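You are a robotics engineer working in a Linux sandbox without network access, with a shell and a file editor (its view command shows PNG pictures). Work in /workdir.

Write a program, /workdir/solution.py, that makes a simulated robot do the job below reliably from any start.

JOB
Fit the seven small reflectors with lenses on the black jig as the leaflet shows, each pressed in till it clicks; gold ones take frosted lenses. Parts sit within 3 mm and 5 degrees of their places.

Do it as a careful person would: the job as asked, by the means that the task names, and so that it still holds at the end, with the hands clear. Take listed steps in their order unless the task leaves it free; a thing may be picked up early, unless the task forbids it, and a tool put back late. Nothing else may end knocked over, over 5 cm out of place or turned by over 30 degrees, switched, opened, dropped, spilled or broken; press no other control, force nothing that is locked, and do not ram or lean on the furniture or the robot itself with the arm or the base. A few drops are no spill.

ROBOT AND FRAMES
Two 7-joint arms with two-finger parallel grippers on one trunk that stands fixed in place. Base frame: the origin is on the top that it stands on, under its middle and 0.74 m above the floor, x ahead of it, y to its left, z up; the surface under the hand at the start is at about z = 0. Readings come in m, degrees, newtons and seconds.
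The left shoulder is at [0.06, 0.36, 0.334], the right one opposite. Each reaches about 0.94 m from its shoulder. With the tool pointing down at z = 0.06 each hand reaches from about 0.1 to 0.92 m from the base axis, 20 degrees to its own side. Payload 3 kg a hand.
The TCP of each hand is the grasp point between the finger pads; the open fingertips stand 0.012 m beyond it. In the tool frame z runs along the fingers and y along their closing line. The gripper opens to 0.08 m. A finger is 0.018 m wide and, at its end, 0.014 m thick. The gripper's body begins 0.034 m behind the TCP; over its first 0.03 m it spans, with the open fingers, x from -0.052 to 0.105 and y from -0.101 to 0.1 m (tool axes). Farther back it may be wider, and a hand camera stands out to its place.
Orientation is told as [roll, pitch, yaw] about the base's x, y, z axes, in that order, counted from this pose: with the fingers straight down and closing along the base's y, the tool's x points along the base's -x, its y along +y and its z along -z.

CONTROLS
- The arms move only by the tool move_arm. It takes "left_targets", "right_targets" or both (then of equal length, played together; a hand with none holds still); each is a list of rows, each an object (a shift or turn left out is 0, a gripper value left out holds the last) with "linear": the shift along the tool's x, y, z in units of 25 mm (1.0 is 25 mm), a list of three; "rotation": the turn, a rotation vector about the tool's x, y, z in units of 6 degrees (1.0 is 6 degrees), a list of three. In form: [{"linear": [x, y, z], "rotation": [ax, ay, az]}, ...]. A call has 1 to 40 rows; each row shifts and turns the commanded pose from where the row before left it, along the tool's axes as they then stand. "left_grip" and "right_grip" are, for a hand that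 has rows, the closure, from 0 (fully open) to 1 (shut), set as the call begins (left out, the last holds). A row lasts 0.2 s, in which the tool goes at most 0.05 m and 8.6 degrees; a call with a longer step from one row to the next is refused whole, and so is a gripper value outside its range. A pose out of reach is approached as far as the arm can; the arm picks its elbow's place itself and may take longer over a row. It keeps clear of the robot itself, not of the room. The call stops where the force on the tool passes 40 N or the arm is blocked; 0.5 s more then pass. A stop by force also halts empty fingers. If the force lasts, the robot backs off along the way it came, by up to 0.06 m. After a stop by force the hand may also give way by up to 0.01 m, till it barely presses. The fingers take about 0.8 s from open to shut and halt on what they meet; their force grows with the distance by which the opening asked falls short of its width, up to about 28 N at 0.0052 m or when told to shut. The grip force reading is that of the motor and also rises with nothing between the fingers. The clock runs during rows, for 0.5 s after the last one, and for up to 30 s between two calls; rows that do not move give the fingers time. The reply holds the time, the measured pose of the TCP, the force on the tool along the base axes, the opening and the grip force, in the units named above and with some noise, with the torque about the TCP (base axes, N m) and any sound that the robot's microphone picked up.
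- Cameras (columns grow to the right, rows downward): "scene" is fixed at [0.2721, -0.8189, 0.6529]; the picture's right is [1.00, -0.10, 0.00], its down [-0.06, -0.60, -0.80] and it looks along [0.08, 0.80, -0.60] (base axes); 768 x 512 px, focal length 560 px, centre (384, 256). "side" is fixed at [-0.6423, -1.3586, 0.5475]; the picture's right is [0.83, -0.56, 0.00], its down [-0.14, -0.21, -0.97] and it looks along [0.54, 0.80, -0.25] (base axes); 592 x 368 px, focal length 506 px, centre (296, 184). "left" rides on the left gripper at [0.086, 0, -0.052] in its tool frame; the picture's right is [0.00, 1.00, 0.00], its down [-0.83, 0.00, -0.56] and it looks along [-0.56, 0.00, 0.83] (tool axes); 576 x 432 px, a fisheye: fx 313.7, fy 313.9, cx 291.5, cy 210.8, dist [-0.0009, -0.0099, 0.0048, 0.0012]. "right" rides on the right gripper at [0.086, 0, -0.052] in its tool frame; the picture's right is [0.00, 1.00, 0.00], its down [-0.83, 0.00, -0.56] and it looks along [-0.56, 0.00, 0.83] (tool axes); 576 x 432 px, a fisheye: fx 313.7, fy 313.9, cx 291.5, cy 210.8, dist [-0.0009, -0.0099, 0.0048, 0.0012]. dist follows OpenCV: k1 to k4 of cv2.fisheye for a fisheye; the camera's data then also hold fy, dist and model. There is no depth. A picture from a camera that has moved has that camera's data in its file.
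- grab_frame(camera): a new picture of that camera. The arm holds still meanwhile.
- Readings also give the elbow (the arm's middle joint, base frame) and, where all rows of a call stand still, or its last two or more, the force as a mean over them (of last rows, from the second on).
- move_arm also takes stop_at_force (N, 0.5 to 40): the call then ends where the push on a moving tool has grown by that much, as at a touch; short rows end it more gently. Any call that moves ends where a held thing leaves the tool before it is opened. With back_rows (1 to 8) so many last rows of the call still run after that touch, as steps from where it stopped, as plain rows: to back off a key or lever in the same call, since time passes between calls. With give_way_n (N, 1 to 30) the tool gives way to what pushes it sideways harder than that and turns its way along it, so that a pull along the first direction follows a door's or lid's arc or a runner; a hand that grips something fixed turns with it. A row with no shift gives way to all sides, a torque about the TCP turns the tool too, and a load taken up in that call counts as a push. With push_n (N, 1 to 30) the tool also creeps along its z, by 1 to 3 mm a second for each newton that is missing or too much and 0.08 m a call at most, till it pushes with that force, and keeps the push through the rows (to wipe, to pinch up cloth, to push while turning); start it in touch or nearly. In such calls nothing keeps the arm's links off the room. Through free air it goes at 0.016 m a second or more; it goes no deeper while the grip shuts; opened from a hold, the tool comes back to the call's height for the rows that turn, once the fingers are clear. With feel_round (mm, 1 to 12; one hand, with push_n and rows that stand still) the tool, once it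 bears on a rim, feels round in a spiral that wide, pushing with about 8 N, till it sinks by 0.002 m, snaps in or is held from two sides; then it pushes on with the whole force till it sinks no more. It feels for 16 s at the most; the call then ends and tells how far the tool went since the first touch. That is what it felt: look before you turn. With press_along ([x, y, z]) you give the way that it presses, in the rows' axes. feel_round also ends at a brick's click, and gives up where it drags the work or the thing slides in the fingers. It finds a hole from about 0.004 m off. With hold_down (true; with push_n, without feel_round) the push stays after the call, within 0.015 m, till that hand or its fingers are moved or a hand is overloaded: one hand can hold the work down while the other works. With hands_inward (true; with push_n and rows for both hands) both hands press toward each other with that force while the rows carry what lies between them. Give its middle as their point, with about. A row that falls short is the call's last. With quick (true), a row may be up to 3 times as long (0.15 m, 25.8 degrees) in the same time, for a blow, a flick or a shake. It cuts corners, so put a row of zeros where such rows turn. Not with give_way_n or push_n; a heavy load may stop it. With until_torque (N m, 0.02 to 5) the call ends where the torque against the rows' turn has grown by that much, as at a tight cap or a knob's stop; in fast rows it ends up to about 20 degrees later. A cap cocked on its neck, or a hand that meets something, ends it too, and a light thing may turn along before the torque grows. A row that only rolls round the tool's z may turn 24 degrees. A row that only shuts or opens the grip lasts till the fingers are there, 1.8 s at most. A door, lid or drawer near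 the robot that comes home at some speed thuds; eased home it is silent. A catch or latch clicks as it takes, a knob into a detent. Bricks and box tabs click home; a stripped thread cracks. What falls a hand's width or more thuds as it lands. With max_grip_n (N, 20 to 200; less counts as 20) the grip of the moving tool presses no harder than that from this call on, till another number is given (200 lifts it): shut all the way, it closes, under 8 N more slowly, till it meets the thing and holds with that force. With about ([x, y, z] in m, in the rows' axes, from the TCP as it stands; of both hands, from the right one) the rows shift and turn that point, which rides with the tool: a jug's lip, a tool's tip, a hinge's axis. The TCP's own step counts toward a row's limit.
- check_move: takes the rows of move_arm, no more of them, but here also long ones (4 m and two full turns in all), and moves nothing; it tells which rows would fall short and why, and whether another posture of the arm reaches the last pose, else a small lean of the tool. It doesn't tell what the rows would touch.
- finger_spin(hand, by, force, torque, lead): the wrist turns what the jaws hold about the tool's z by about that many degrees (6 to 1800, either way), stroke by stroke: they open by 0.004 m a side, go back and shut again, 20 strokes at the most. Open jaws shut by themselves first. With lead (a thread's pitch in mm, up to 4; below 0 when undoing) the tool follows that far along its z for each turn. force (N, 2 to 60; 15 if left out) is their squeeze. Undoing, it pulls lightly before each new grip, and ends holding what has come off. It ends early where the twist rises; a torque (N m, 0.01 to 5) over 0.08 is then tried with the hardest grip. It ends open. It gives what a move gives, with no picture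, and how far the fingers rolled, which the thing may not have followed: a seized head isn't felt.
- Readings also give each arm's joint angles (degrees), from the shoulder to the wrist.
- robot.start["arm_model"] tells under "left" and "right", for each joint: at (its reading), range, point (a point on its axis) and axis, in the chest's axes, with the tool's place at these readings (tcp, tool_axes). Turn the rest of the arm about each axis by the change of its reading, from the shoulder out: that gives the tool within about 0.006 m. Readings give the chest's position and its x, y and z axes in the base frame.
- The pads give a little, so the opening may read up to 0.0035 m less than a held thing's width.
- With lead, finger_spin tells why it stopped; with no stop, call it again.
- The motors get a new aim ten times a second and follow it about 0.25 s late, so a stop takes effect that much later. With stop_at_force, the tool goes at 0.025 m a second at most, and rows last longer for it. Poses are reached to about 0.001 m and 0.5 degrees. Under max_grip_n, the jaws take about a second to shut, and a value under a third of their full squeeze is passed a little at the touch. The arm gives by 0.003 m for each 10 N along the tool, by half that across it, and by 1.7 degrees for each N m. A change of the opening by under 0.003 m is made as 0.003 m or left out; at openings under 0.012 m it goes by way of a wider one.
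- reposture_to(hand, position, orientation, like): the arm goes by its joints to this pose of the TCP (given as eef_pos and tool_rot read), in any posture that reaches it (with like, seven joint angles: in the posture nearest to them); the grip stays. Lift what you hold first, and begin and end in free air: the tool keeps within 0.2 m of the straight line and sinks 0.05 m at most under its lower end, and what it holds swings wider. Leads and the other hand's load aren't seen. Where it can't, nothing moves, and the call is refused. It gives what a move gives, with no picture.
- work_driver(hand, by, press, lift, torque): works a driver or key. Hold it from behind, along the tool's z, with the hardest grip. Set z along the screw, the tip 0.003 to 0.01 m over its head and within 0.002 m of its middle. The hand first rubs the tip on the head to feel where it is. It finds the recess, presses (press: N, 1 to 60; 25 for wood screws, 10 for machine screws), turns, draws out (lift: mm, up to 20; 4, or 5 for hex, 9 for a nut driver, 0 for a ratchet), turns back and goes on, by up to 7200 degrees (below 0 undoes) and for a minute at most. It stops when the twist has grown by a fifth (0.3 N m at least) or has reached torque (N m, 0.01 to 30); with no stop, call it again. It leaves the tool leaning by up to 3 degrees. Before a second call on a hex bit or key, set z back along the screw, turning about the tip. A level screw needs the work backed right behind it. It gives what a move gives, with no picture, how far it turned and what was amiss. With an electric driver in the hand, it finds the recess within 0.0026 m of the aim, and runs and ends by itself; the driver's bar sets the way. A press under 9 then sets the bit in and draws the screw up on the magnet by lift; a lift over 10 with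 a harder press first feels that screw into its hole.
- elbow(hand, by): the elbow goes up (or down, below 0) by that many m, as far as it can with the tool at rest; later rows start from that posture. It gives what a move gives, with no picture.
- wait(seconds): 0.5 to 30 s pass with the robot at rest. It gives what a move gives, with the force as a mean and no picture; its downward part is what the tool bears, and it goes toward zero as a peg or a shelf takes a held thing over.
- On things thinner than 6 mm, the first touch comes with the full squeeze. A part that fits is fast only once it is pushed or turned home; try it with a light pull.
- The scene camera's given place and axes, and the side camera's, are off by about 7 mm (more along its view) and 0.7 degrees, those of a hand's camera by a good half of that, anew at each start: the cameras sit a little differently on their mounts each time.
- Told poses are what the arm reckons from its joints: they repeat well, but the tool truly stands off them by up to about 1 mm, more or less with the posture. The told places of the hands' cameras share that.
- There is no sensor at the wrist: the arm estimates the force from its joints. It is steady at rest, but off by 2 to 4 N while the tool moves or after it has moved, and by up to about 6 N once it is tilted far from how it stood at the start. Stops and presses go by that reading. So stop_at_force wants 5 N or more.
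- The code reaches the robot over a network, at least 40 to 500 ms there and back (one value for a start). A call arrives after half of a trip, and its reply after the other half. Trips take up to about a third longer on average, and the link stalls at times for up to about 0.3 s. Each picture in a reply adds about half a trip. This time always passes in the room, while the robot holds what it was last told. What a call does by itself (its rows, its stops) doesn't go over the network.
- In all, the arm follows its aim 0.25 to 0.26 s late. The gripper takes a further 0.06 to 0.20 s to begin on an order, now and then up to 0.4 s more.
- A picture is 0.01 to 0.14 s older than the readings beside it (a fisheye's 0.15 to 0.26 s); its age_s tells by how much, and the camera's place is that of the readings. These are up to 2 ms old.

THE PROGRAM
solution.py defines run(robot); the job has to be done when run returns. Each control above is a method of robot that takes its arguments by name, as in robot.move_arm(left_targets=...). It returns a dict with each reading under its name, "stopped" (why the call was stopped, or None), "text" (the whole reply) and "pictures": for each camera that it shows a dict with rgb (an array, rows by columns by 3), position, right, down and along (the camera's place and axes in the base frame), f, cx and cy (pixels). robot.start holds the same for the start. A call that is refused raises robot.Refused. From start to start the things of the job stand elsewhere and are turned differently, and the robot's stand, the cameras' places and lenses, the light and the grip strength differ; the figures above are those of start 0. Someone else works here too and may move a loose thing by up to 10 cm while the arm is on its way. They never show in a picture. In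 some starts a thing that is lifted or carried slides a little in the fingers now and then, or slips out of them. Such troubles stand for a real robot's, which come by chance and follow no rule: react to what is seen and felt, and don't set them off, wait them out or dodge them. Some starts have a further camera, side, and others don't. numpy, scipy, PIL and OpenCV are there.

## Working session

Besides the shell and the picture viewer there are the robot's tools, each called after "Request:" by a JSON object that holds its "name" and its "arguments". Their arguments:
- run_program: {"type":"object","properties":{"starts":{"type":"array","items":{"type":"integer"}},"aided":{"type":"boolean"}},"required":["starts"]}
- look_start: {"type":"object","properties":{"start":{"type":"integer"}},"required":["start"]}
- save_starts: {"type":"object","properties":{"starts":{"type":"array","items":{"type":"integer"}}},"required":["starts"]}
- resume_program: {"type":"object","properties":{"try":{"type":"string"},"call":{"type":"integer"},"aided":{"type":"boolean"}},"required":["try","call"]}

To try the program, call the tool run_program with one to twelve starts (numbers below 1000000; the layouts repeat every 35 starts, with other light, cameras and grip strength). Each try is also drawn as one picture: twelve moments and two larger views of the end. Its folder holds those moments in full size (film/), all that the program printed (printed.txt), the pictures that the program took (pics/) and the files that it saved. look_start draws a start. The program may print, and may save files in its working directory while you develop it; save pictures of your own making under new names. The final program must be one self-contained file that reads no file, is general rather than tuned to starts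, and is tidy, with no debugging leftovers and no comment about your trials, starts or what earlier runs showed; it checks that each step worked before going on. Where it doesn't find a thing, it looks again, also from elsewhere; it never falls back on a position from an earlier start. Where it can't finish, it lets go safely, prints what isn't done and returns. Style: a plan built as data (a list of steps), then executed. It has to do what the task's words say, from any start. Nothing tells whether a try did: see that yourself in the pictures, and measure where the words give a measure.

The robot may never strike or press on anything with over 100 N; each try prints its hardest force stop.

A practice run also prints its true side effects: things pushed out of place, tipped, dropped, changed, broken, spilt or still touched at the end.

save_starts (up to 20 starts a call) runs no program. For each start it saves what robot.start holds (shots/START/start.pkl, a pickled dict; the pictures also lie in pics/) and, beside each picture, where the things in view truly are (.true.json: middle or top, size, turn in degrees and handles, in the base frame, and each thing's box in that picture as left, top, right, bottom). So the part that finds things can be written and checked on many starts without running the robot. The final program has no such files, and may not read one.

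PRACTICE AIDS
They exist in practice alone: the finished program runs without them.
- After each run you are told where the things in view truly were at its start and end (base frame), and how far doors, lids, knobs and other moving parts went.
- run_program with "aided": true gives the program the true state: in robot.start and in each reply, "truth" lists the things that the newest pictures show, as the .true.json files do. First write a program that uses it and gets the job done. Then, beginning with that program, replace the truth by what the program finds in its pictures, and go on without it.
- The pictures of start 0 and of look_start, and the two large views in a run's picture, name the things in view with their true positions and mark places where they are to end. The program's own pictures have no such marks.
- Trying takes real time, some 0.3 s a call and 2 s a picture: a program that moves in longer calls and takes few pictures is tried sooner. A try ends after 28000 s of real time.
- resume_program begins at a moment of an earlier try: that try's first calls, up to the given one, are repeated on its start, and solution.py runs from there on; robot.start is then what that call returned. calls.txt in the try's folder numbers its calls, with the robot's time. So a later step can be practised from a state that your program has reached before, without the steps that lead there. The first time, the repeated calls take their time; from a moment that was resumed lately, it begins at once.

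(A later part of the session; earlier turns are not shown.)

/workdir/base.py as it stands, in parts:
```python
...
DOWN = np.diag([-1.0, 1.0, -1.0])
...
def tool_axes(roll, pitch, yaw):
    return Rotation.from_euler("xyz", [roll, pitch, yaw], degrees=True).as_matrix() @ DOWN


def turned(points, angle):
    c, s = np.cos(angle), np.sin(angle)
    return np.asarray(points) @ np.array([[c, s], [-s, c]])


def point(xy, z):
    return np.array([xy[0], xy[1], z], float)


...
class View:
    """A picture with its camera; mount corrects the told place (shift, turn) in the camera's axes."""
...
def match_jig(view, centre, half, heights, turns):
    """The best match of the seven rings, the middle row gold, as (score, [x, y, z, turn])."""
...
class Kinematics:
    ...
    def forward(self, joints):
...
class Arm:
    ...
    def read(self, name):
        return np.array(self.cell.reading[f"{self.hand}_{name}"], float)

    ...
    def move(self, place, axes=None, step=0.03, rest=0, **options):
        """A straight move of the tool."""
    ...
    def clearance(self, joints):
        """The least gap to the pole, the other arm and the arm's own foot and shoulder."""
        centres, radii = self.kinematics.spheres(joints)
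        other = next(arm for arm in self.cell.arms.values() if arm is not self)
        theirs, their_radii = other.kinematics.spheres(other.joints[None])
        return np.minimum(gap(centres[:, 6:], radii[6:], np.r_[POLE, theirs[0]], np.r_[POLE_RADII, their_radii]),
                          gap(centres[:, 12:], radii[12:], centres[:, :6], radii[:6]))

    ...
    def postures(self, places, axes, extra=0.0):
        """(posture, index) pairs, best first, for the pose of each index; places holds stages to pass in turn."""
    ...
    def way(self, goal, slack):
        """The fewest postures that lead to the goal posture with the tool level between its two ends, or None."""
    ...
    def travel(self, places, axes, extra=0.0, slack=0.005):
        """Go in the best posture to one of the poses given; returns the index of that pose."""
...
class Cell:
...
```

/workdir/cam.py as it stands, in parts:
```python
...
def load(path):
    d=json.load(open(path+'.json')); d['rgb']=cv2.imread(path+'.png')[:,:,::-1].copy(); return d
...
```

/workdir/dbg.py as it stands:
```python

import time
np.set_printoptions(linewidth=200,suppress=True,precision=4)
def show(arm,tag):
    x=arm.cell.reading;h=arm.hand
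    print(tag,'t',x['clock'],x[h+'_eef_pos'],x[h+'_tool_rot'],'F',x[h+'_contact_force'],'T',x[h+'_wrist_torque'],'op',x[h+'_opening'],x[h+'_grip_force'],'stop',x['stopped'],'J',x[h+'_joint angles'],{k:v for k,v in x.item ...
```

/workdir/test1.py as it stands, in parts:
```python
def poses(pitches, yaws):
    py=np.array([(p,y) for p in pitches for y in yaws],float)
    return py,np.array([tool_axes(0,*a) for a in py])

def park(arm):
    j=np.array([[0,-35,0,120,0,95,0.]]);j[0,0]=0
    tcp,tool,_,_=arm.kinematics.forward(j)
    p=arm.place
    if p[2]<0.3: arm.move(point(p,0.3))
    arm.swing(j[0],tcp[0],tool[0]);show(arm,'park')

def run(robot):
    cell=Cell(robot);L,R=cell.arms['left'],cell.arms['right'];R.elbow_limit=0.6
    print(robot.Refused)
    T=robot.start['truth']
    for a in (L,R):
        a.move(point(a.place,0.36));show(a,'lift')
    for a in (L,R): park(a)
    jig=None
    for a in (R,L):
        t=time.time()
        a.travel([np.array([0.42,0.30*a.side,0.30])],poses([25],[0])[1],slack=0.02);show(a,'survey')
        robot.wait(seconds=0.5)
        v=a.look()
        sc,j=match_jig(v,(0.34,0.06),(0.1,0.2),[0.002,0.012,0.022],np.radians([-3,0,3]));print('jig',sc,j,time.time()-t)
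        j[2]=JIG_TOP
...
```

Request:
{"name": "run_program", "arguments": {"starts": [0], "aided": true}}

```text
start 0: the program crashed; ended at 41 s after 23 calls; force stops 0; side effects: none; picture: runs/006_start0/film.png
truly, at the start (base frame, m): small clear lens middle [0.241, 0.35, 0.008], turned -86.0 degrees; small clear lens middle [0.285, 0.284, 0.008], turned -86.0 degrees; small frosted lens middle [0.323, 0.355, 0.008], turned -86.0 degrees; small frosted lens middle [0.368, 0.289, 0.008], turned -86.0 degrees; small frosted lens middle [0.331, 0.219, 0.008], turned -86.0 degrees; small clear lens middle [0.204, 0.28, 0.008], turned -86.0 degrees; small clear lens middle [0.249, 0.212, 0.008], turned -86.0 degrees; small silver reflector middle [0.389, -0.269, 0.021], turned -99.0 degrees; small silver reflector middle [0.258, -0.318, 0.021], turned -99.0 degrees; small gold reflector middle [0.309, -0.257, 0.021], turned -99.0 degrees; small gold reflector middle [0.339, -0.331, 0.021], turned -99.0 degrees; small gold reflector middle [0.286, -0.389, 0.021], turned -99.0 degrees; small silver reflector middle [0.42, -0.342, 0.021], turned -99.0 degrees; small silver reflector middle [0.368, -0.402, 0.021], turned -99.0 degrees; lens fitting leaflet middle [0.612, -0.092, 0.133], turned -88.0 degrees; dark green tray middle [0.286, 0.284, 0.006], turned -86.0 degrees
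truly, at the end (base frame, m): small clear lens middle [0.241, 0.35, 0.008], turned -86.0 degrees; small clear lens middle [0.285, 0.284, 0.008], turned -86.0 degrees; small frosted lens middle [0.323, 0.355, 0.008], turned -86.0 degrees; small frosted lens middle [0.368, 0.289, 0.008], turned -86.0 degrees; small frosted lens middle [0.331, 0.219, 0.008], turned -86.0 degrees; small clear lens middle [0.204, 0.28, 0.008], turned -86.0 degrees; small clear lens middle [0.249, 0.212, 0.008], turned -86.0 degrees; small silver reflector middle [0.389, -0.269, 0.021], turned -99.0 degrees; small silver reflector middle [0.258, -0.318, 0.021], turned -99.0 degrees; small gold reflector middle [0.309, -0.257, 0.021], turned -99.0 degrees; small gold reflector middle [0.339, -0.331, 0.021], turned -99.0 degrees; small gold reflector middle [0.286, -0.389, 0.021], turned -99.0 degrees; small silver reflector middle [0.42, -0.342, 0.021], turned -99.0 degrees; small silver reflector middle [0.368, -0.402, 0.021], turned -99.0 degrees
.3, 0.8, 64.4, 12.2] {}
lift t 2.4 [0.6075, -0.1697, 0.3605] [-0.1, 0.0, 0.0] F [0.5, 1.9, -1.3] T [-0.22, 0.04, -0.13] op 0.08 0.1 stop None J [13.3, 4.4, 6.0, 108.8, -0.6, 66.8, 19.6] {}
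park t 4.2 [0.4095, 0.3602, 0.5493] [0.0, 0.0, -0.1] F [0.0, 0.1, 0.0] T [0.22, -0.07, 0.05] op 0.08 0.1 stop None J [0.1, -35.0, 0.0, 119.9, 0.0, 95.1, -0.1] {}
park t 6.9 [0.4105, -0.3596, 0.5489] [-0.1, -0.2, -0.1] F [-0.1, -0.7, 0.6] T [0.08, 0.19, 0.02] op 0.08 0.0 stop None J [0.3, -34.9, -0.2, 120.0, -0.1, 94.7, 0.3] {}
survey t 15.5 [0.4195, -0.3, 0.3004] [0.1, 25.2, 0.0] F [-1.3, 1.1, -2.1] T [0.03, -0.14, 0.08] op 0.08 0.0 stop None J [119.5, 31.9, -118.1, 135.0, 24.0, 89.1, -15.3] {}
jig 0.6520919 [ 0.352 -0.019  0.012  0.   ] 5.540443181991577
cal t 19.9 [0.3819, -0.0188, 0.1301] [0.2, 20.1, 9.9] F [-0.5, -0.2, -0.3] T [0.14, -0.2, -0.01] op 0.08 0.0 stop None J [93.2, 22.4, -50.4, 129.5, 33.1, 58.8, 9.4] {}
350
cal t 24.3 [0.352, -0.0189, 0.12] [0.0, 0.0, -64.9] F [-0.3, 0.7, 1.0] T [0.05, -0.02, 0.06] op 0.08 0.1 stop None J [119.6, 19.3, -65.3, 145.4, 35.6, 31.2, 89.0] {}
346
cal t 29.6 [0.3521, -0.0183, 0.12] [-0.1, 0.1, 65.2] F [-0.2, -0.1, 0.3] T [-0.03, -0.03, 0.05] op 0.08 0.1 stop None J [93.3, 9.7, -41.6, 146.9, 14.2, 26.6, -25.9] {}
342
cal t 33.1 [0.3722, -0.0186, 0.0594] [0.0, 0.1, 9.7] F [1.8, -1.3, 0.5] T [0.17, 0.18, 0.13] op 0.08 0.1 stop None J [77.5, 21.3, -25.5, 142.5, 27.1, 20.3, 18.2] {}
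307
mount [-0.0009 -0.0017  0.0026 -0.0041  0.0044  0.0026] [ 0.3549 -0.0204  0.0125  0.0052] 0.09407117134924933
mount 280 [-0.0006 -0.0019  0.0027 -0.0048  0.0019  0.0088] [ 0.3549 -0.0204  0.0124 -0.0018] 0.13508307111499432 18.506418228149414
park t 40.5 [0.4095, -0.3606, 0.5489] [0.1, 0.0, 0.1] F [0.4, 0.0, -2.2] T [0.1, 0.17, -0.02] op 0.08 0.0 stop None J [0.0, -35.0, -0.1, 120.0, 0.0, 95.0, -0.2] {}
Traceback (most recent call last):
  File "solution.py", line 418, in run
    a.travel([np.array([0.42,0.30*a.side,0.30])],poses([25],[0])[1],slack=0.02);show(a,'survey')
    ~~~~~~~~^^^^^^^^^^^^^^^^^^^^^^^^^^^^^^^^^^^^^^^^^^^^^^^^^^^^^^^^^^^^^^^^^^^
  File "solution.py", line 381, in travel
    raise Trouble(f"the {self.hand} arm finds no way to {np.round(places[0], 3)}")
<run_path>.Trouble: the left arm finds no way to [0.42 0.3  0.3 ]
```

```bash
cd /workdir && cat > t5.py <<'EOF'
from base import *
import pickle,json,time
np.set_printoptions(linewidth=200,suppress=True,precision=3)
class R: pass
r=R();r.start=pickle.load(open('shots/0/start.pkl','rb'));c=Cell(r);c.reading=dict(c.reading)
c.reading['left_joint angles']=[0,-35,0,120,0,95,0];c.reading['right_joint angles']=[0,-35,0,120,0,95,0]
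a=c.arms['left']
print(a.kinematics.range)
ax=np.array([tool_axes(0,25,0)])
op=a.postures([np.array([.42,.3,.3])],ax)
print(len(op))
for j,i,s in op[:400:20]: print(j,s,a.kinematics.forward(j[None])[2][0,3],a.way(j,0.02) is not None)
print(a.kinematics.point,a.kinematics.axis,a.kinematics.at)
EOF
python3 t5.py
```

```text
[[-164.  164.]
 [ -99.   99.]
 [-164.  164.]
 [   6.  174.]
 [-164.  164.]
 [ -33.  179.]
 [-209.  119.]]
441
[ 126.852   26.243 -123.779  135.6     19.554   86.583  -10.572] 1.3844452040398858e-06 [0.056 0.24  0.638] False
[ 127.885   25.599 -124.633  135.649   19.023   86.344  -10.003] 0.0004303565047456819 [0.056 0.244 0.639] False
[ 124.886   27.571 -122.183  135.496   20.625   87.088  -11.721] 0.0020538352173927066 [0.056 0.232 0.635] False
[ 130.266   24.238 -126.636  135.751   17.871   85.851   -8.774] 0.004654879950024954 [0.056 0.252 0.643] False
[ 131.387   23.653 -127.593  135.794   17.362   85.645   -8.232] 0.0079579331243578 [0.056 0.256 0.644] False
[ 132.958   22.887 -128.948  135.85    16.681   85.379   -7.508] 0.013749179754875007 [0.056 0.261 0.646] False
[ 134.296   22.279 -130.115  135.893   16.128   85.171   -6.921] 0.019992582725927792 [0.056 0.265 0.647] False
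[ 120.35    31.232 -118.678  135.197   23.431   88.563  -14.752] 0.025861006190191244 [0.057 0.211 0.625] False
[ 119.262   32.255 -117.883  135.11    24.183   88.997  -15.569] 0.0367340824629078 [0.057 0.206 0.622] False
[ 118.005   33.515 -116.992  135.002   25.092   89.545  -16.561] 0.05239605561661374 [0.058 0.199 0.618] False
[ 117.015   34.573 -116.313  134.909   25.841   90.015  -17.381] 0.06734159615584116 [0.058 0.193 0.615] False
[ 137.526   20.967 -132.968  135.985   14.889   84.735   -5.608] 0.09173588282457448 [0.056 0.274 0.649] False
[ 114.367   37.706 -114.605  134.626   27.991   91.465  -19.753] 0.12033263547545983 [0.06  0.178 0.605] False
[ 112.9     39.65  -113.74   134.445   29.278   92.406  -21.185] 0.15897984995335077 [0.061 0.168 0.599] False
[ 139.626   20.216 -134.847  136.037   14.146   84.491   -4.824] 0.1929177561564902 [0.056 0.28  0.651] False
[ 140.237   20.011 -135.397  136.051   13.938   84.425   -4.604] 0.2344576418667702 [0.056 0.281 0.651] False
[ 108.848   45.875 -111.728  133.842   33.181   95.623  -25.595] 0.30554450462808025 [0.066 0.141 0.576] False
[ 107.516   48.21  -111.21   133.608   34.566   96.905  -27.188] 0.36706916457377686 [0.068 0.131 0.567] False
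[ 106.043   50.96  -110.734  133.327   36.146   98.466  -29.027] 0.44233910632657597 [0.071 0.12  0.556] False
[ 104.297   54.441 -110.311  132.964   38.071  100.516  -31.3  ] 0.5399680880264693 [0.076 0.108 0.541] False
[[0.06  0.36  0.334]
 [0.06  0.36  0.334]
 [0.033 0.364 0.649]
 [0.113 0.345 0.656]
 [0.466 0.267 0.502]
 [0.466 0.267 0.502]
 [0.551 0.247 0.395]] [[ 0.     0.    -1.   ]
 [ 0.137  0.991  0.   ]
 [ 0.086 -0.012 -0.996]
 [ 0.222  0.975  0.008]
 [-0.798  0.177  0.576]
 [ 0.217  0.976  0.   ]
 [ 0.    -0.     1.   ]] [  7.86  -4.99   4.96 130.17   0.5   54.83  12.39]
```

View /workdir/runs/006_start0/film.png

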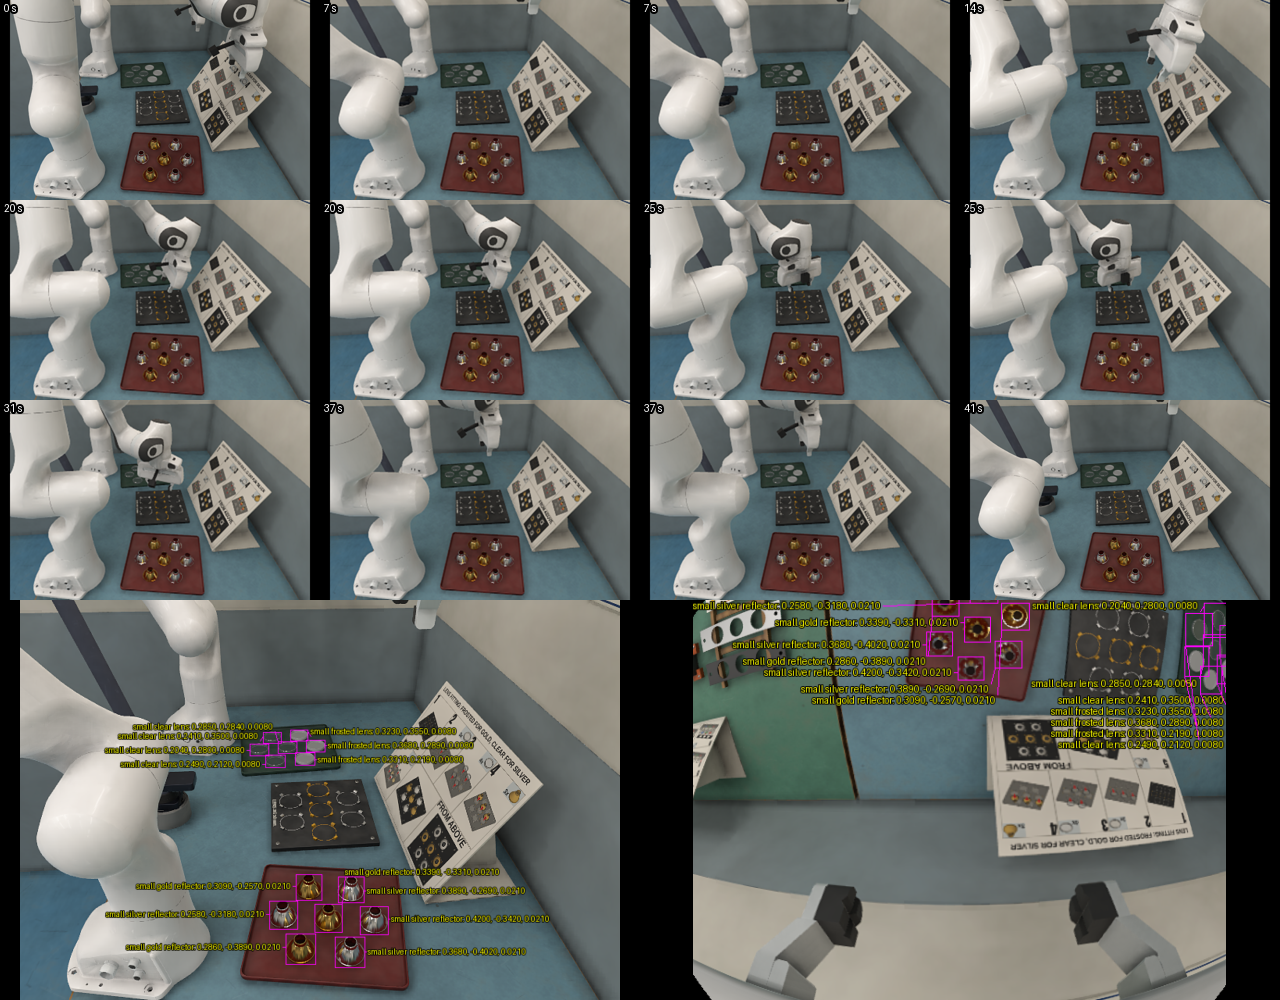

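```bash
cd /workdir && cat > t5.py <<'EOF'
import pickle,numpy as np
np.set_printoptions(linewidth=200,suppress=True,precision=2)
for s in range(35):
    r=pickle.load(open(f'shots/{s}/start.pkl','rb'))
    print(s,*[(np.round(r[h+'_eef_pos'],2).tolist(),np.round(r[h+'_joint angles']).astype(int).tolist()) for h in('left','right')],np.round(r['left_elbow'][1],2),r['chest position'],list(r['pictures']))
print(r['arm_model']['right']['axis'],r['arm_model']['right']['range'])
EOF
python3 t5.py
```

```text
0 ([0.55, 0.25, 0.3], [8, -5, 5, 130, 0, 55, 12]) ([0.61, -0.17, 0.28], [13, 8, 6, 116, -1, 56, 20]) 0.34 [-0.0, -0.0001, 0.3342] ['scene', 'right', 'left', 'side']
1 ([0.36, 0.45, 0.34], [-14, -45, -2, 158, -2, 68, -15]) ([0.57, 0.09, 0.34], [37, 24, 5, 84, -2, 72, 42]) 0.32 [-0.0001, 0.0001, 0.3341] ['scene', 'right', 'left', 'side']
2 ([0.5, 0.17, 0.28], [-14, -10, 36, 136, 7, 52, 18]) ([0.62, -0.24, 0.35], [7, 3, 5, 112, 0, 64, 12]) 0.32 [0.0, -0.0, 0.3341] ['scene', 'right', 'left', 'side']
3 ([0.5, 0.45, 0.26], [-12, -12, 0, 144, 0, 48, -12]) ([0.52, -0.09, 0.33], [25, -2, 6, 122, 0, 61, 30]) 0.36 [-0.0001, -0.0002, 0.334] ['scene', 'right', 'left', 'side']
4 ([0.41, 0.53, 0.26], [-28, -22, 2, 153, 1, 49, -27]) ([0.48, 0.03, 0.31], [38, 5, 4, 115, 0, 60, 42]) 0.34 [-0.0001, -0.0, 0.3341] ['scene', 'right', 'left', 'side']
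5 ([0.61, 0.22, 0.25], [9, 9, 5, 119, -1, 52, 15]) ([0.51, -0.29, 0.26], [4, -10, 5, 142, 1, 48, 8]) 0.33 [-0.0001, -0.0002, 0.3342] ['scene', 'right', 'left', 'side']
6 ([0.55, 0.29, 0.25], [5, -2, 3, 134, 0, 48, 8]) ([0.56, -0.07, 0.34], [26, 4, 5, 112, 0, 64, 30]) 0.35 [0.0, 0.0, 0.334] ['scene', 'right', 'left', 'side']
7 ([0.4, 0.52, 0.27], [-27, -25, 2, 155, 1, 51, -26]) ([0.55, 0.08, 0.28], [38, 22, 5, 96, -2, 62, 43]) 0.33 [0.0, 0.0002, 0.334] ['scene', 'right', 'left', 'side']
8 ([0.57, 0.3, 0.29], [4, -4, 2, 130, 0, 54, 6]) ([0.61, -0.13, 0.31], [17, 10, 6, 110, -1, 60, 24]) 0.35 [0.0, -0.0002, 0.334] ['scene', 'right', 'left', 'side']
9 ([0.52, 0.42, 0.29], [-6, -11, -2, 137, 0, 54, -8]) ([0.58, -0.06, 0.27], [25, 12, 6, 112, -2, 56, 32]) 0.36 [0.0, -0.0002, 0.3341] ['scene', 'right', 'left', 'side']
10 ([0.46, 0.49, 0.31], [-18, -20, 0, 144, 0, 56, -18]) ([0.57, 0.01, 0.25], [31, 19, 5, 106, -2, 55, 37]) 0.35 [0.0001, 0.0, 0.334] ['scene', 'right', 'left', 'side']
11 ([0.31, 0.42, 0.33], [7, -60, -19, 164, -17, 74, 2]) ([0.59, 0.04, 0.3], [33, 22, 5, 94, -2, 64, 38]) 0.42 [-0.0001, -0.0001, 0.3339] ['scene', 'right', 'left', 'side']
12 ([0.42, 0.52, 0.3], [-27, -24, 4, 148, 2, 55, -25]) ([0.56, 0.06, 0.31], [37, 19, 4, 96, -2, 65, 41]) 0.33 [-0.0002, 0.0001, 0.334] ['scene', 'right', 'left', 'side']
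13 ([0.38, 0.55, 0.33], [-34, -31, 2, 149, 1, 62, -32]) ([0.54, 0.03, 0.31], [35, 13, 5, 105, -1, 62, 40]) 0.31 [0.0, 0.0, 0.3339] ['scene', 'right', 'left', 'side']
14 ([0.46, 0.33, 0.31], [2, -25, 2, 147, 1, 58, 3]) ([0.51, -0.18, 0.25], [17, -5, 5, 137, 1, 48, 22]) 0.36 [-0.0001, -0.0, 0.334] ['scene', 'right', 'left', 'side']
15 ([0.4, 0.43, 0.27], [-14, -32, 2, 160, 1, 52, -13]) ([0.48, 0.02, 0.27], [36, 7, 6, 119, -1, 54, 42]) 0.33 [0.0001, -0.0001, 0.334] ['scene', 'right', 'left', 'side']
16 ([0.57, 0.36, 0.24], [-1, 0, 1, 133, 0, 47, 0]) ([0.61, -0.21, 0.34], [10, 4, 5, 112, 0, 63, 15]) 0.36 [0.0001, -0.0003, 0.3341] ['scene', 'right', 'left', 'side']
17 ([0.51, 0.35, 0.34], [1, -16, 0, 135, 0, 61, 1]) ([0.63, -0.11, 0.35], [19, 12, 5, 101, -1, 67, 24]) 0.36 [-0.0001, -0.0002, 0.334] ['scene', 'right', 'left', 'side']
18 ([0.51, 0.39, 0.3], [-4, -14, 1, 139, 0, 55, -3]) ([0.61, -0.11, 0.26], [21, 14, 4, 111, -1, 55, 25]) 0.36 [0.0003, -0.0001, 0.3339] ['scene', 'right', 'left', 'side']
19 ([0.37, 0.56, 0.29], [-34, -28, 2, 154, 1, 54, -33]) ([0.56, 0.05, 0.28], [36, 19, 4, 100, -2, 61, 41]) 0.31 [0.0001, -0.0001, 0.3339] ['scene', 'right', 'left', 'side']
20 ([0.56, 0.39, 0.31], [-4, -6, 0, 129, 0, 57, -4]) ([0.55, -0.18, 0.32], [15, -3, 6, 124, 0, 59, 20]) 0.36 [0.0001, -0.0, 0.334] ['scene', 'right', 'left', 'side']
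21 ([0.39, 0.42, 0.29], [-12, -37, 1, 160, 1, 57, -11]) ([0.61, 0.0, 0.34], [29, 19, 5, 92, -2, 69, 35]) 0.33 [0.0, -0.0, 0.3342] ['scene', 'right', 'left', 'side']
22 ([0.45, 0.33, 0.32], [3, -26, 1, 147, 1, 59, 4]) ([0.59, -0.11, 0.29], [20, 10, 6, 113, -1, 57, 26]) 0.36 [-0.0001, 0.0001, 0.3341] ['scene', 'right', 'left', 'side']
23 ([0.49, 0.28, 0.28], [7, -16, 4, 144, 1, 52, 10]) ([0.44, -0.2, 0.24], [14, -15, 9, 149, 3, 46, 21]) 0.36 [0.0, -0.0001, 0.3341] ['scene', 'right', 'left', 'side']
24 ([0.5, 0.29, 0.29], [5, -15, 4, 142, 1, 54, 8]) ([0.6, -0.19, 0.35], [13, 3, 5, 112, 0, 65, 18]) 0.35 [-0.0, 0.0, 0.3339] ['scene', 'right', 'left', 'side']
25 ([0.61, 0.26, 0.33], [6, 3, 4, 116, 0, 62, 11]) ([0.56, -0.16, 0.31], [17, 0, 4, 122, 0, 58, 22]) 0.34 [-0.0002, -0.0, 0.334] ['scene', 'right', 'left', 'side']
26 ([0.47, 0.35, 0.29], [0, -21, 2, 147, 1, 54, 1]) ([0.57, -0.12, 0.3], [21, 5, 5, 117, -1, 58, 26]) 0.36 [-0.0001, 0.0001, 0.334] ['scene', 'right', 'left', 'side']
27 ([0.56, 0.37, 0.27], [-1, -3, 0, 132, 0, 51, -1]) ([0.66, -0.16, 0.31], [15, 16, 4, 101, -1, 63, 19]) 0.36 [0.0002, -0.0002, 0.3339] ['scene', 'right', 'left', 'side']
28 ([0.53, 0.3, 0.24], [5, -6, 3, 140, 0, 46, 7]) ([0.49, -0.18, 0.32], [8, -14, 15, 135, 4, 58, 20]) 0.35 [0.0002, -0.0002, 0.334] ['scene', 'right', 'left', 'side']
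29 ([0.6, 0.33, 0.26], [2, 5, 1, 125, 0, 51, 3]) ([0.54, -0.17, 0.29], [16, -2, 6, 128, 0, 54, 22]) 0.35 [-0.0002, -0.0001, 0.3341] ['scene', 'right', 'left', 'side']
30 ([0.34, 0.41, 0.31], [0, -50, -9, 164, -8, 66, -2]) ([0.52, -0.02, 0.3], [32, 6, 5, 117, 0, 58, 37]) 0.38 [-0.0001, -0.0002, 0.334] ['scene', 'right', 'left', 'side']
31 ([0.57, 0.37, 0.26], [-1, -2, 0, 132, 0, 50, -1]) ([0.64, -0.2, 0.26], [12, 13, 4, 112, -1, 55, 16]) 0.36 [0.0001, 0.0001, 0.334] ['scene', 'right', 'left', 'side']
32 ([0.48, 0.29, 0.27], [6, -16, 3, 146, 1, 50, 9]) ([0.51, -0.15, 0.34], [20, -9, 5, 127, 1, 62, 25]) 0.36 [0.0, 0.0002, 0.3341] ['scene', 'right', 'left', 'side']
33 ([0.07, 0.67, 0.32], [-93, -44, 4, 160, 3, 64, -92]) ([0.6, 0.03, 0.29], [32, 23, 5, 94, -2, 64, 37]) 0.2 [0.0001, 0.0002, 0.3339] ['scene', 'right', 'left', 'side']
34 ([0.37, 0.41, 0.28], [-11, -39, 2, 164, 1, 56, -11]) ([0.58, 0.01, 0.29], [31, 18, 5, 101, -2, 62, 36]) 0.33 [0.0001, -0.0002, 0.334] ['scene', 'right', 'left', 'side']
[[0.0, 0.0, 1.0], [-0.5148, 0.8573, 0.0], [0.2623, 0.1575, 0.952], [-0.5824, 0.8125, 0.0261], [0.708, 0.5227, -0.4748], [-0.594, 0.8045, -0.0001], [-0.0002, -0.0003, -1.0]] [[-164.0, 164.0], [-99.0, 99.0], [-164.0, 164.0], [6.0, 174.0], [-164.0, 164.0], [-33.0, 179.0], [-209.0, 119.0]]
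```

```bash
cd /workdir && python3 - <<'EOF'
s=open('test1.py').read()
a=s.index('def park');b=s.index('def run')
s=s[:a]+'''def park(arm):
    p=arm.place
    if p[2]<0.15: arm.move(point(p,0.15))
    arm.travel([np.array([0.38,0.37*arm.side,0.55])],poses([0,15],[-30,0,30])[1],slack=0.03);show(arm,'park')

'''+s[b:]
s=s.replace("a.move(point(a.place,0.36));show(a,'lift')","a.move(point(a.place,0.36));a.move(np.array([0.6,0.34*a.side,0.36]),tool_axes(0,0,0));show(a,'lift')")
s=s.replace("for a in (L,R): park(a)","park(L)")
open('test1.py','w').write(s)
EOF
cat base.py dbg.py test1.py > solution.py
```

```text
(no output)
```

Request:
{"name": "run_program", "arguments": {"starts": [0], "aided": true}}

```text
start 0: the program crashed; ended at 6 s after 4 calls; force stops 0; side effects: none; picture: runs/007_start0/film.png
truly, at the start (base frame, m): small clear lens middle [0.241, 0.35, 0.008], turned -86.0 degrees; small clear lens middle [0.285, 0.284, 0.008], turned -86.0 degrees; small frosted lens middle [0.323, 0.355, 0.008], turned -86.0 degrees; small frosted lens middle [0.368, 0.289, 0.008], turned -86.0 degrees; small frosted lens middle [0.331, 0.219, 0.008], turned -86.0 degrees; small clear lens middle [0.204, 0.28, 0.008], turned -86.0 degrees; small clear lens middle [0.249, 0.212, 0.008], turned -86.0 degrees; small silver reflector middle [0.389, -0.269, 0.021], turned -99.0 degrees; small silver reflector middle [0.258, -0.318, 0.021], turned -99.0 degrees; small gold reflector middle [0.309, -0.257, 0.021], turned -99.0 degrees; small gold reflector middle [0.339, -0.331, 0.021], turned -99.0 degrees; small gold reflector middle [0.286, -0.389, 0.021], turned -99.0 degrees; small silver reflector middle [0.42, -0.342, 0.021],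 turned -99.0 degrees; small silver reflector middle [0.368, -0.402, 0.021], turned -99.0 degrees; lens fitting leaflet middle [0.612, -0.092, 0.133], turned -88.0 degrees; dark green tray middle [0.286, 0.284, 0.006], turned -86.0 degrees
truly, at the end (base frame, m): small clear lens middle [0.241, 0.35, 0.008], turned -86.0 degrees; small clear lens middle [0.285, 0.284, 0.008], turned -86.0 degrees; small frosted lens middle [0.323, 0.355, 0.008], turned -86.0 degrees; small frosted lens middle [0.368, 0.289, 0.008], turned -86.0 degrees; small frosted lens middle [0.331, 0.219, 0.008], turned -86.0 degrees; small clear lens middle [0.204, 0.28, 0.008], turned -86.0 degrees; small clear lens middle [0.249, 0.212, 0.008], turned -86.0 degrees; small silver reflector middle [0.389, -0.269, 0.021], turned -99.0 degrees; small silver reflector middle [0.258, -0.318, 0.021], turned -99.0 degrees; small gold reflector middle [0.309, -0.257, 0.021], turned -99.0 degrees; small gold reflector middle [0.339, -0.331, 0.021], turned -99.0 degrees; small gold reflector middle [0.286, -0.389, 0.021], turned -99.0 degrees; small silver reflector middle [0.42, -0.342, 0.021], turned -99.0 degrees; small silver reflector middle [0.368, -0.402, 0.021], turned -99.0 degrees; lens fitting leaflet middle [0.612, -0.092, 0.133], turned -88.0 degrees; maroon tray middle [0.338, -0.33, 0.006], turned -99.0 degrees
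<class '__main__.Refused'>
lift t 2.6 [0.5996, 0.3408, 0.3597] [-0.1, 0.1, -0.1] F [-0.1, -0.6, 0.0] T [0.19, 0.08, 0.12] op 0.08 0.2 stop None J [2.9, -2.4, -0.9, 117.2, 0.0, 65.3, 1.9] {}
lift t 5.7 [0.6002, -0.3407, 0.3603] [0.1, 0.0, 0.0] F [0.3, -0.4, 0.6] T [-0.04, 0.06, 0.02] op 0.08 0.1 stop None J [4.4, -2.4, -2.3, 117.1, 0.0, 65.2, 2.1] {}
Traceback (most recent call last):
  File "solution.py", line 412, in run
    park(L)
    ~~~~^^^
  File "solution.py", line 404, in park
    arm.travel([np.array([0.38,0.37*arm.side,0.55])],poses([0,15],[-30,0,30])[1],slack=0.03);show(arm,'park')
    ~~~~~~~~~~^^^^^^^^^^^^^^^^^^^^^^^^^^^^^^^^^^^^^^^^^^^^^^^^^^^^^^^^^^^^^^^^^^^^^^^^^^^^^^
  File "solution.py", line 381, in travel
    raise Trouble(f"the {self.hand} arm finds no way to {np.round(places[0], 3)}")
<run_path>.Trouble: the left arm finds no way to [0.38 0.37 0.55]
```

```bash
cd /workdir && cat > t5.py <<'EOF'
from base import *
import pickle,json,time
np.set_printoptions(linewidth=200,suppress=True,precision=3)
out={}
for s in range(35):
    r=pickle.load(open(f'shots/{s}/start.pkl','rb'))
    T=json.load(open(f'shots/{s}/pics/000_scene.true.json'))['things']
    for c in ('left','right','side'):
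        try:
            for t in json.load(open(f'shots/{s}/pics/000_{c}.true.json'))['things']:
                if not any(u['name']==t['name'] and np.allclose(u['centre'],t['centre'],atol=2e-3) for u in T): T.append(t)
        except FileNotFoundError: pass
    v=View(r['pictures']['scene']);t0=time.time()
    sc,j=match_jig(v,(0.34,0.06),(0.1,0.2),[0.002,0.012,0.022],np.radians([-3,0,3]))
    lf=[t for t in T if 'leaf' in t['name']][0]
    P=np.array([t['centre'] for t in T if 'small' in t['name']])
    a=np.radians(lf['yaw']+90);q=turned(P[:,:2]-lf['centre'][:2],-a)
    d=np.hypot(np.maximum(0,abs(q[:,1])-0.21),np.maximum(0,-q[:,0]-0.096))
    print(s,round(float(sc),2),j,'leaf',(lf['centre'][:2]-j[:2]).round(3),lf['yaw'],len(P),'nearest part',d.min().round(3),(P[d.argmin(),:2]-j[:2]).round(3),'maxx',(P[:,0].max()-j[0]).round(3),round(time.time()-t0,1))
    out[s]=dict(jig=j,things=T)
print(lf)
pickle.dump(out,open('layouts.pkl','wb'))
EOF
python3 t5.py
```

```text
0 0.55 [ 0.352 -0.005  0.012  0.   ] leaf [ 0.26  -0.087] -88.0 14 nearest part 0.11 [ 0.068 -0.337] maxx 0.068 0.1
1 0.62 [0.357 0.198 0.012 0.   ] leaf [ 0.267 -0.066] -89.0 14 nearest part 0.192 [-0.009  0.217] maxx 0.022 0.1
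2 0.64 [ 0.345 -0.063  0.022  0.   ] leaf [0.275 0.008] -89.0 14 nearest part 0.155 [ 0.048 -0.28 ] maxx 0.048 0.1
3 0.5 [0.362 0.045 0.012 0.   ] leaf [ 0.265 -0.013] -92.0 14 nearest part 0.171 [0.009 0.235] maxx 0.034 0.1
4 0.6 [0.341 0.184 0.002 0.   ] leaf [ 0.27 -0.01] -88.0 14 nearest part 0.131 [0.042 0.238] maxx 0.064 0.1
5 0.4 [ 0.36  -0.068  0.022  0.   ] leaf [ 0.253 -0.016] -92.0 14 nearest part 0.094 [ 0.076 -0.281] maxx 0.076 0.1
6 0.6 [ 0.361 -0.025  0.022  0.   ] leaf [ 0.26  -0.036] -92.0 14 nearest part 0.093 [ 0.066 -0.264] maxx 0.066 0.1
7 0.62 [0.372 0.085 0.002 0.   ] leaf [ 0.257 -0.042] -89.0 14 nearest part 0.16 [0.058 0.292] maxx 0.058 0.1
8 0.57 [ 0.368 -0.025  0.012  0.   ] leaf [ 0.245 -0.042] -92.0 14 nearest part 0.117 [ 0.041 -0.309] maxx 0.098 0.1
9 0.52 [0.343 0.031 0.012 0.   ] leaf [0.273 0.03 ] -89.0 14 nearest part 0.129 [0.067 0.311] maxx 0.075 0.1
10 0.52 [0.358 0.078 0.012 0.   ] leaf [0.269 0.053] -90.0 14 nearest part 0.114 [0.075 0.322] maxx 0.075 0.1
11 0.55 [0.347 0.17  0.012 0.   ] leaf [0.272 0.039] -90.0 14 nearest part 0.143 [0.039 0.29 ] maxx 0.047 0.1
12 0.62 [0.352 0.179 0.012 0.   ] leaf [ 0.278 -0.023] -91.0 14 nearest part 0.169 [0.036 0.268] maxx 0.051 0.1
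13 0.55 [0.345 0.179 0.002 0.   ] leaf [ 0.279 -0.011] -90.0 14 nearest part 0.169 [0.022 0.25 ] maxx 0.041 0.1
14 0.57 [ 0.342 -0.023  0.022  0.   ] leaf [ 0.278 -0.052] -91.0 14 nearest part 0.127 [ 0.062 -0.311] maxx 0.062 0.1
15 0.58 [0.368 0.084 0.002 0.   ] leaf [0.249 0.013] -89.0 14 nearest part 0.151 [ 0.014 -0.247] maxx 0.055 0.1
16 0.5 [ 0.366 -0.02   0.022  0.   ] leaf [0.253 0.022] -90.0 14 nearest part 0.151 [0.012 0.275] maxx 0.023 0.1
17 0.48 [ 0.359 -0.016  0.022  0.   ] leaf [ 0.257 -0.004] -92.0 14 nearest part 0.132 [ 0.026 -0.242] maxx 0.051 0.1
18 0.55 [0.355 0.031 0.012 0.   ] leaf [0.254 0.092] -90.0 14 nearest part 0.09 [0.068 0.266] maxx 0.142 0.1
19 0.61 [0.366 0.178 0.012 0.   ] leaf [ 0.245 -0.063] -88.0 14 nearest part 0.161 [0.004 0.227] maxx 0.048 0.1
20 0.48 [ 0.346 -0.015  0.022  0.   ] leaf [0.273 0.006] -87.0 14 nearest part 0.159 [0.011 0.247] maxx 0.047 0.1
21 0.57 [0.357 0.189 0.012 0.   ] leaf [ 0.261 -0.054] -90.0 14 nearest part 0.178 [-0.013 -0.275] maxx 0.012 0.1
22 0.55 [0.3   0.035 0.012 0.   ] leaf [ 0.269 -0.027] -90.0 14 nearest part 0.135 [ 0.072 -0.326] maxx 0.075 0.1
23 0.56 [ 0.297 -0.078  0.022  0.   ] leaf [ 0.276 -0.009] -89.0 14 nearest part 0.129 [ 0.062 -0.264] maxx 0.065 0.1
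24 0.53 [ 0.346 -0.03   0.002  0.   ] leaf [ 0.264 -0.007] -92.0 14 nearest part 0.116 [ 0.062 -0.275] maxx 0.062 0.1
25 0.57 [ 0.369 -0.028  0.022  0.   ] leaf [0.253 0.064] -90.0 14 nearest part 0.125 [0.032 0.282] maxx 0.032 0.1
26 0.65 [ 0.356 -0.02   0.012  0.   ] leaf [ 0.262 -0.039] -93.0 14 nearest part 0.152 [ 0.012 -0.295] maxx 0.044 0.1
27 0.55 [0.363 0.009 0.012 0.   ] leaf [ 0.252 -0.095] -91.0 14 nearest part 0.144 [ 0.018 -0.354] maxx 0.019 0.1
28 0.58 [ 0.361 -0.022  0.012  0.   ] leaf [0.259 0.   ] -88.0 14 nearest part 0.138 [0.024 0.248] maxx 0.067 0.1
29 0.54 [ 0.358 -0.021  0.012  0.   ] leaf [ 0.258 -0.017] -89.0 14 nearest part 0.136 [ 0.036 -0.27 ] maxx 0.057 0.1
30 0.51 [0.352 0.081 0.022 0.   ] leaf [ 0.271 -0.104] -92.0 14 nearest part 0.158 [ 0.01  -0.307] maxx 0.077 0.1
31 0.65 [ 0.357 -0.01   0.002  0.   ] leaf [ 0.258 -0.122] -87.0 14 nearest part 0.124 [ 0.047 -0.301] maxx 0.096 0.1
32 0.47 [ 0.362 -0.022  0.022  0.   ] leaf [ 0.246 -0.006] -89.0 14 nearest part 0.15 [ 0.004 -0.229] maxx 0.029 0.1
33 0.66 [0.357 0.171 0.012 0.   ] leaf [0.267 0.009] -88.0 14 nearest part 0.177 [-0.006  0.264] maxx 0.01 0.1
34 0.65 [0.354 0.185 0.012 0.   ] leaf [0.259 0.033] -93.0 14 nearest part 0.169 [0.012 0.295] maxx 0.012 0.1
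{'name': 'lens fitting leaflet', 'centre': [0.613, 0.218, 0.133], 'size': [0.42, 0.193, 0.265], 'yaw': -93.0, 'tilt': 0, 'foot_top_z': [0.0, 0.265], 'box': [353, 0, 612, 242]}
```

```bash
cd /workdir && cat > t5.py <<'EOF'
from base import *
import pickle,json,time
np.set_printoptions(linewidth=200,suppress=True,precision=3)
class R: pass
r=R();r.start=pickle.load(open('shots/0/start.pkl','rb'));c=Cell(r);c.reading=dict(c.reading)
for h in ('left','right'):
  a=c.arms[h]
  for j in ([0,0,0,115,0,65,0],[100,8,-100,115,8,65,0],[150,35,-150,120,15,95,0],[145,30,-150,120,15,90,0],[140,30,-145,115,18,90,0]):
    tcp,tool,p,_=a.kinematics.forward(np.array([j],float))
    print(h,j,tcp,Rotation.from_matrix(tool@DOWN).as_euler('xyz',degrees=True),p[0,3],a.clearance(np.array([j],float)))
  q=np.linspace([0,0,0,115,0,65,0],[145,30,-150,120,15,90,0],9);tcp,tool,p,_=a.kinematics.forward(q);print(np.c_[tcp,p[:,3]])
EOF
python3 t5.py
```

```text
left [0, 0, 0, 115, 0, 65, 0] [[0.613 0.36  0.356]] [[ 0.003  0.001 -0.002]] [0.143 0.36  0.65 ] [0.293]
left [100, 8, -100, 115, 8, 65, 0] [[0.613 0.335 0.367]] [[ 0.545 -1.636  3.271]] [0.135 0.316 0.649] [0.26]
left [150, 35, -150, 120, 15, 95, 0] [[0.431 0.28  0.509]] [[1.677 3.811 4.477]] [-0.026  0.263  0.634] [0.13]
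left [145, 30, -150, 120, 15, 90, 0] [[0.466 0.324 0.489]] [[-0.493  3.319  9.291]] [0.005 0.271 0.644] [0.153]
left [140, 30, -145, 115, 18, 90, 0] [[0.486 0.303 0.516]] [[-1.329 -0.305  8.674]] [0.014 0.26  0.642] [0.148]
[[0.613 0.36  0.356 0.143 0.36  0.65 ]
 [0.599 0.361 0.313 0.162 0.354 0.644]
 [0.581 0.362 0.283 0.175 0.338 0.639]
 [0.565 0.365 0.273 0.178 0.313 0.635]
 [0.552 0.365 0.286 0.167 0.286 0.634]
 [0.539 0.36  0.321 0.141 0.262 0.635]
 [0.523 0.348 0.372 0.103 0.248 0.638]
 [0.499 0.334 0.431 0.055 0.25  0.642]
 [0.466 0.324 0.489 0.005 0.271 0.644]]
right [0, 0, 0, 115, 0, 65, 0] [[ 0.613 -0.36   0.356]] [[-0.001 -0.008  0.002]] [ 0.142 -0.36   0.65 ] [0.293]
right [100, 8, -100, 115, 8, 65, 0] [[ 0.613 -0.335  0.367]] [[-0.533 -1.638 -3.273]] [ 0.135 -0.317  0.649] [0.26]
right [150, 35, -150, 120, 15, 95, 0] [[ 0.431 -0.28   0.509]] [[-1.668  3.815 -4.477]] [-0.026 -0.263  0.634] [0.131]
right [145, 30, -150, 120, 15, 90, 0] [[ 0.466 -0.324  0.489]] [[ 0.502  3.324 -9.291]] [ 0.005 -0.271  0.644] [0.153]
right [140, 30, -145, 115, 18, 90, 0] [[ 0.486 -0.303  0.516]] [[ 1.339 -0.301 -8.675]] [ 0.014 -0.26   0.642] [0.148]
[[ 0.613 -0.36   0.356  0.142 -0.36   0.65 ]
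 [ 0.598 -0.361  0.313  0.162 -0.355  0.644]
 [ 0.581 -0.362  0.283  0.175 -0.338  0.639]
 [ 0.565 -0.365  0.273  0.178 -0.313  0.635]
 [ 0.552 -0.365  0.286  0.167 -0.286  0.634]
 [ 0.539 -0.36   0.321  0.141 -0.263  0.635]
 [ 0.523 -0.349  0.372  0.103 -0.249  0.638]
 [ 0.499 -0.334  0.431  0.055 -0.25   0.642]
 [ 0.466 -0.324  0.489  0.005 -0.271  0.644]]
```

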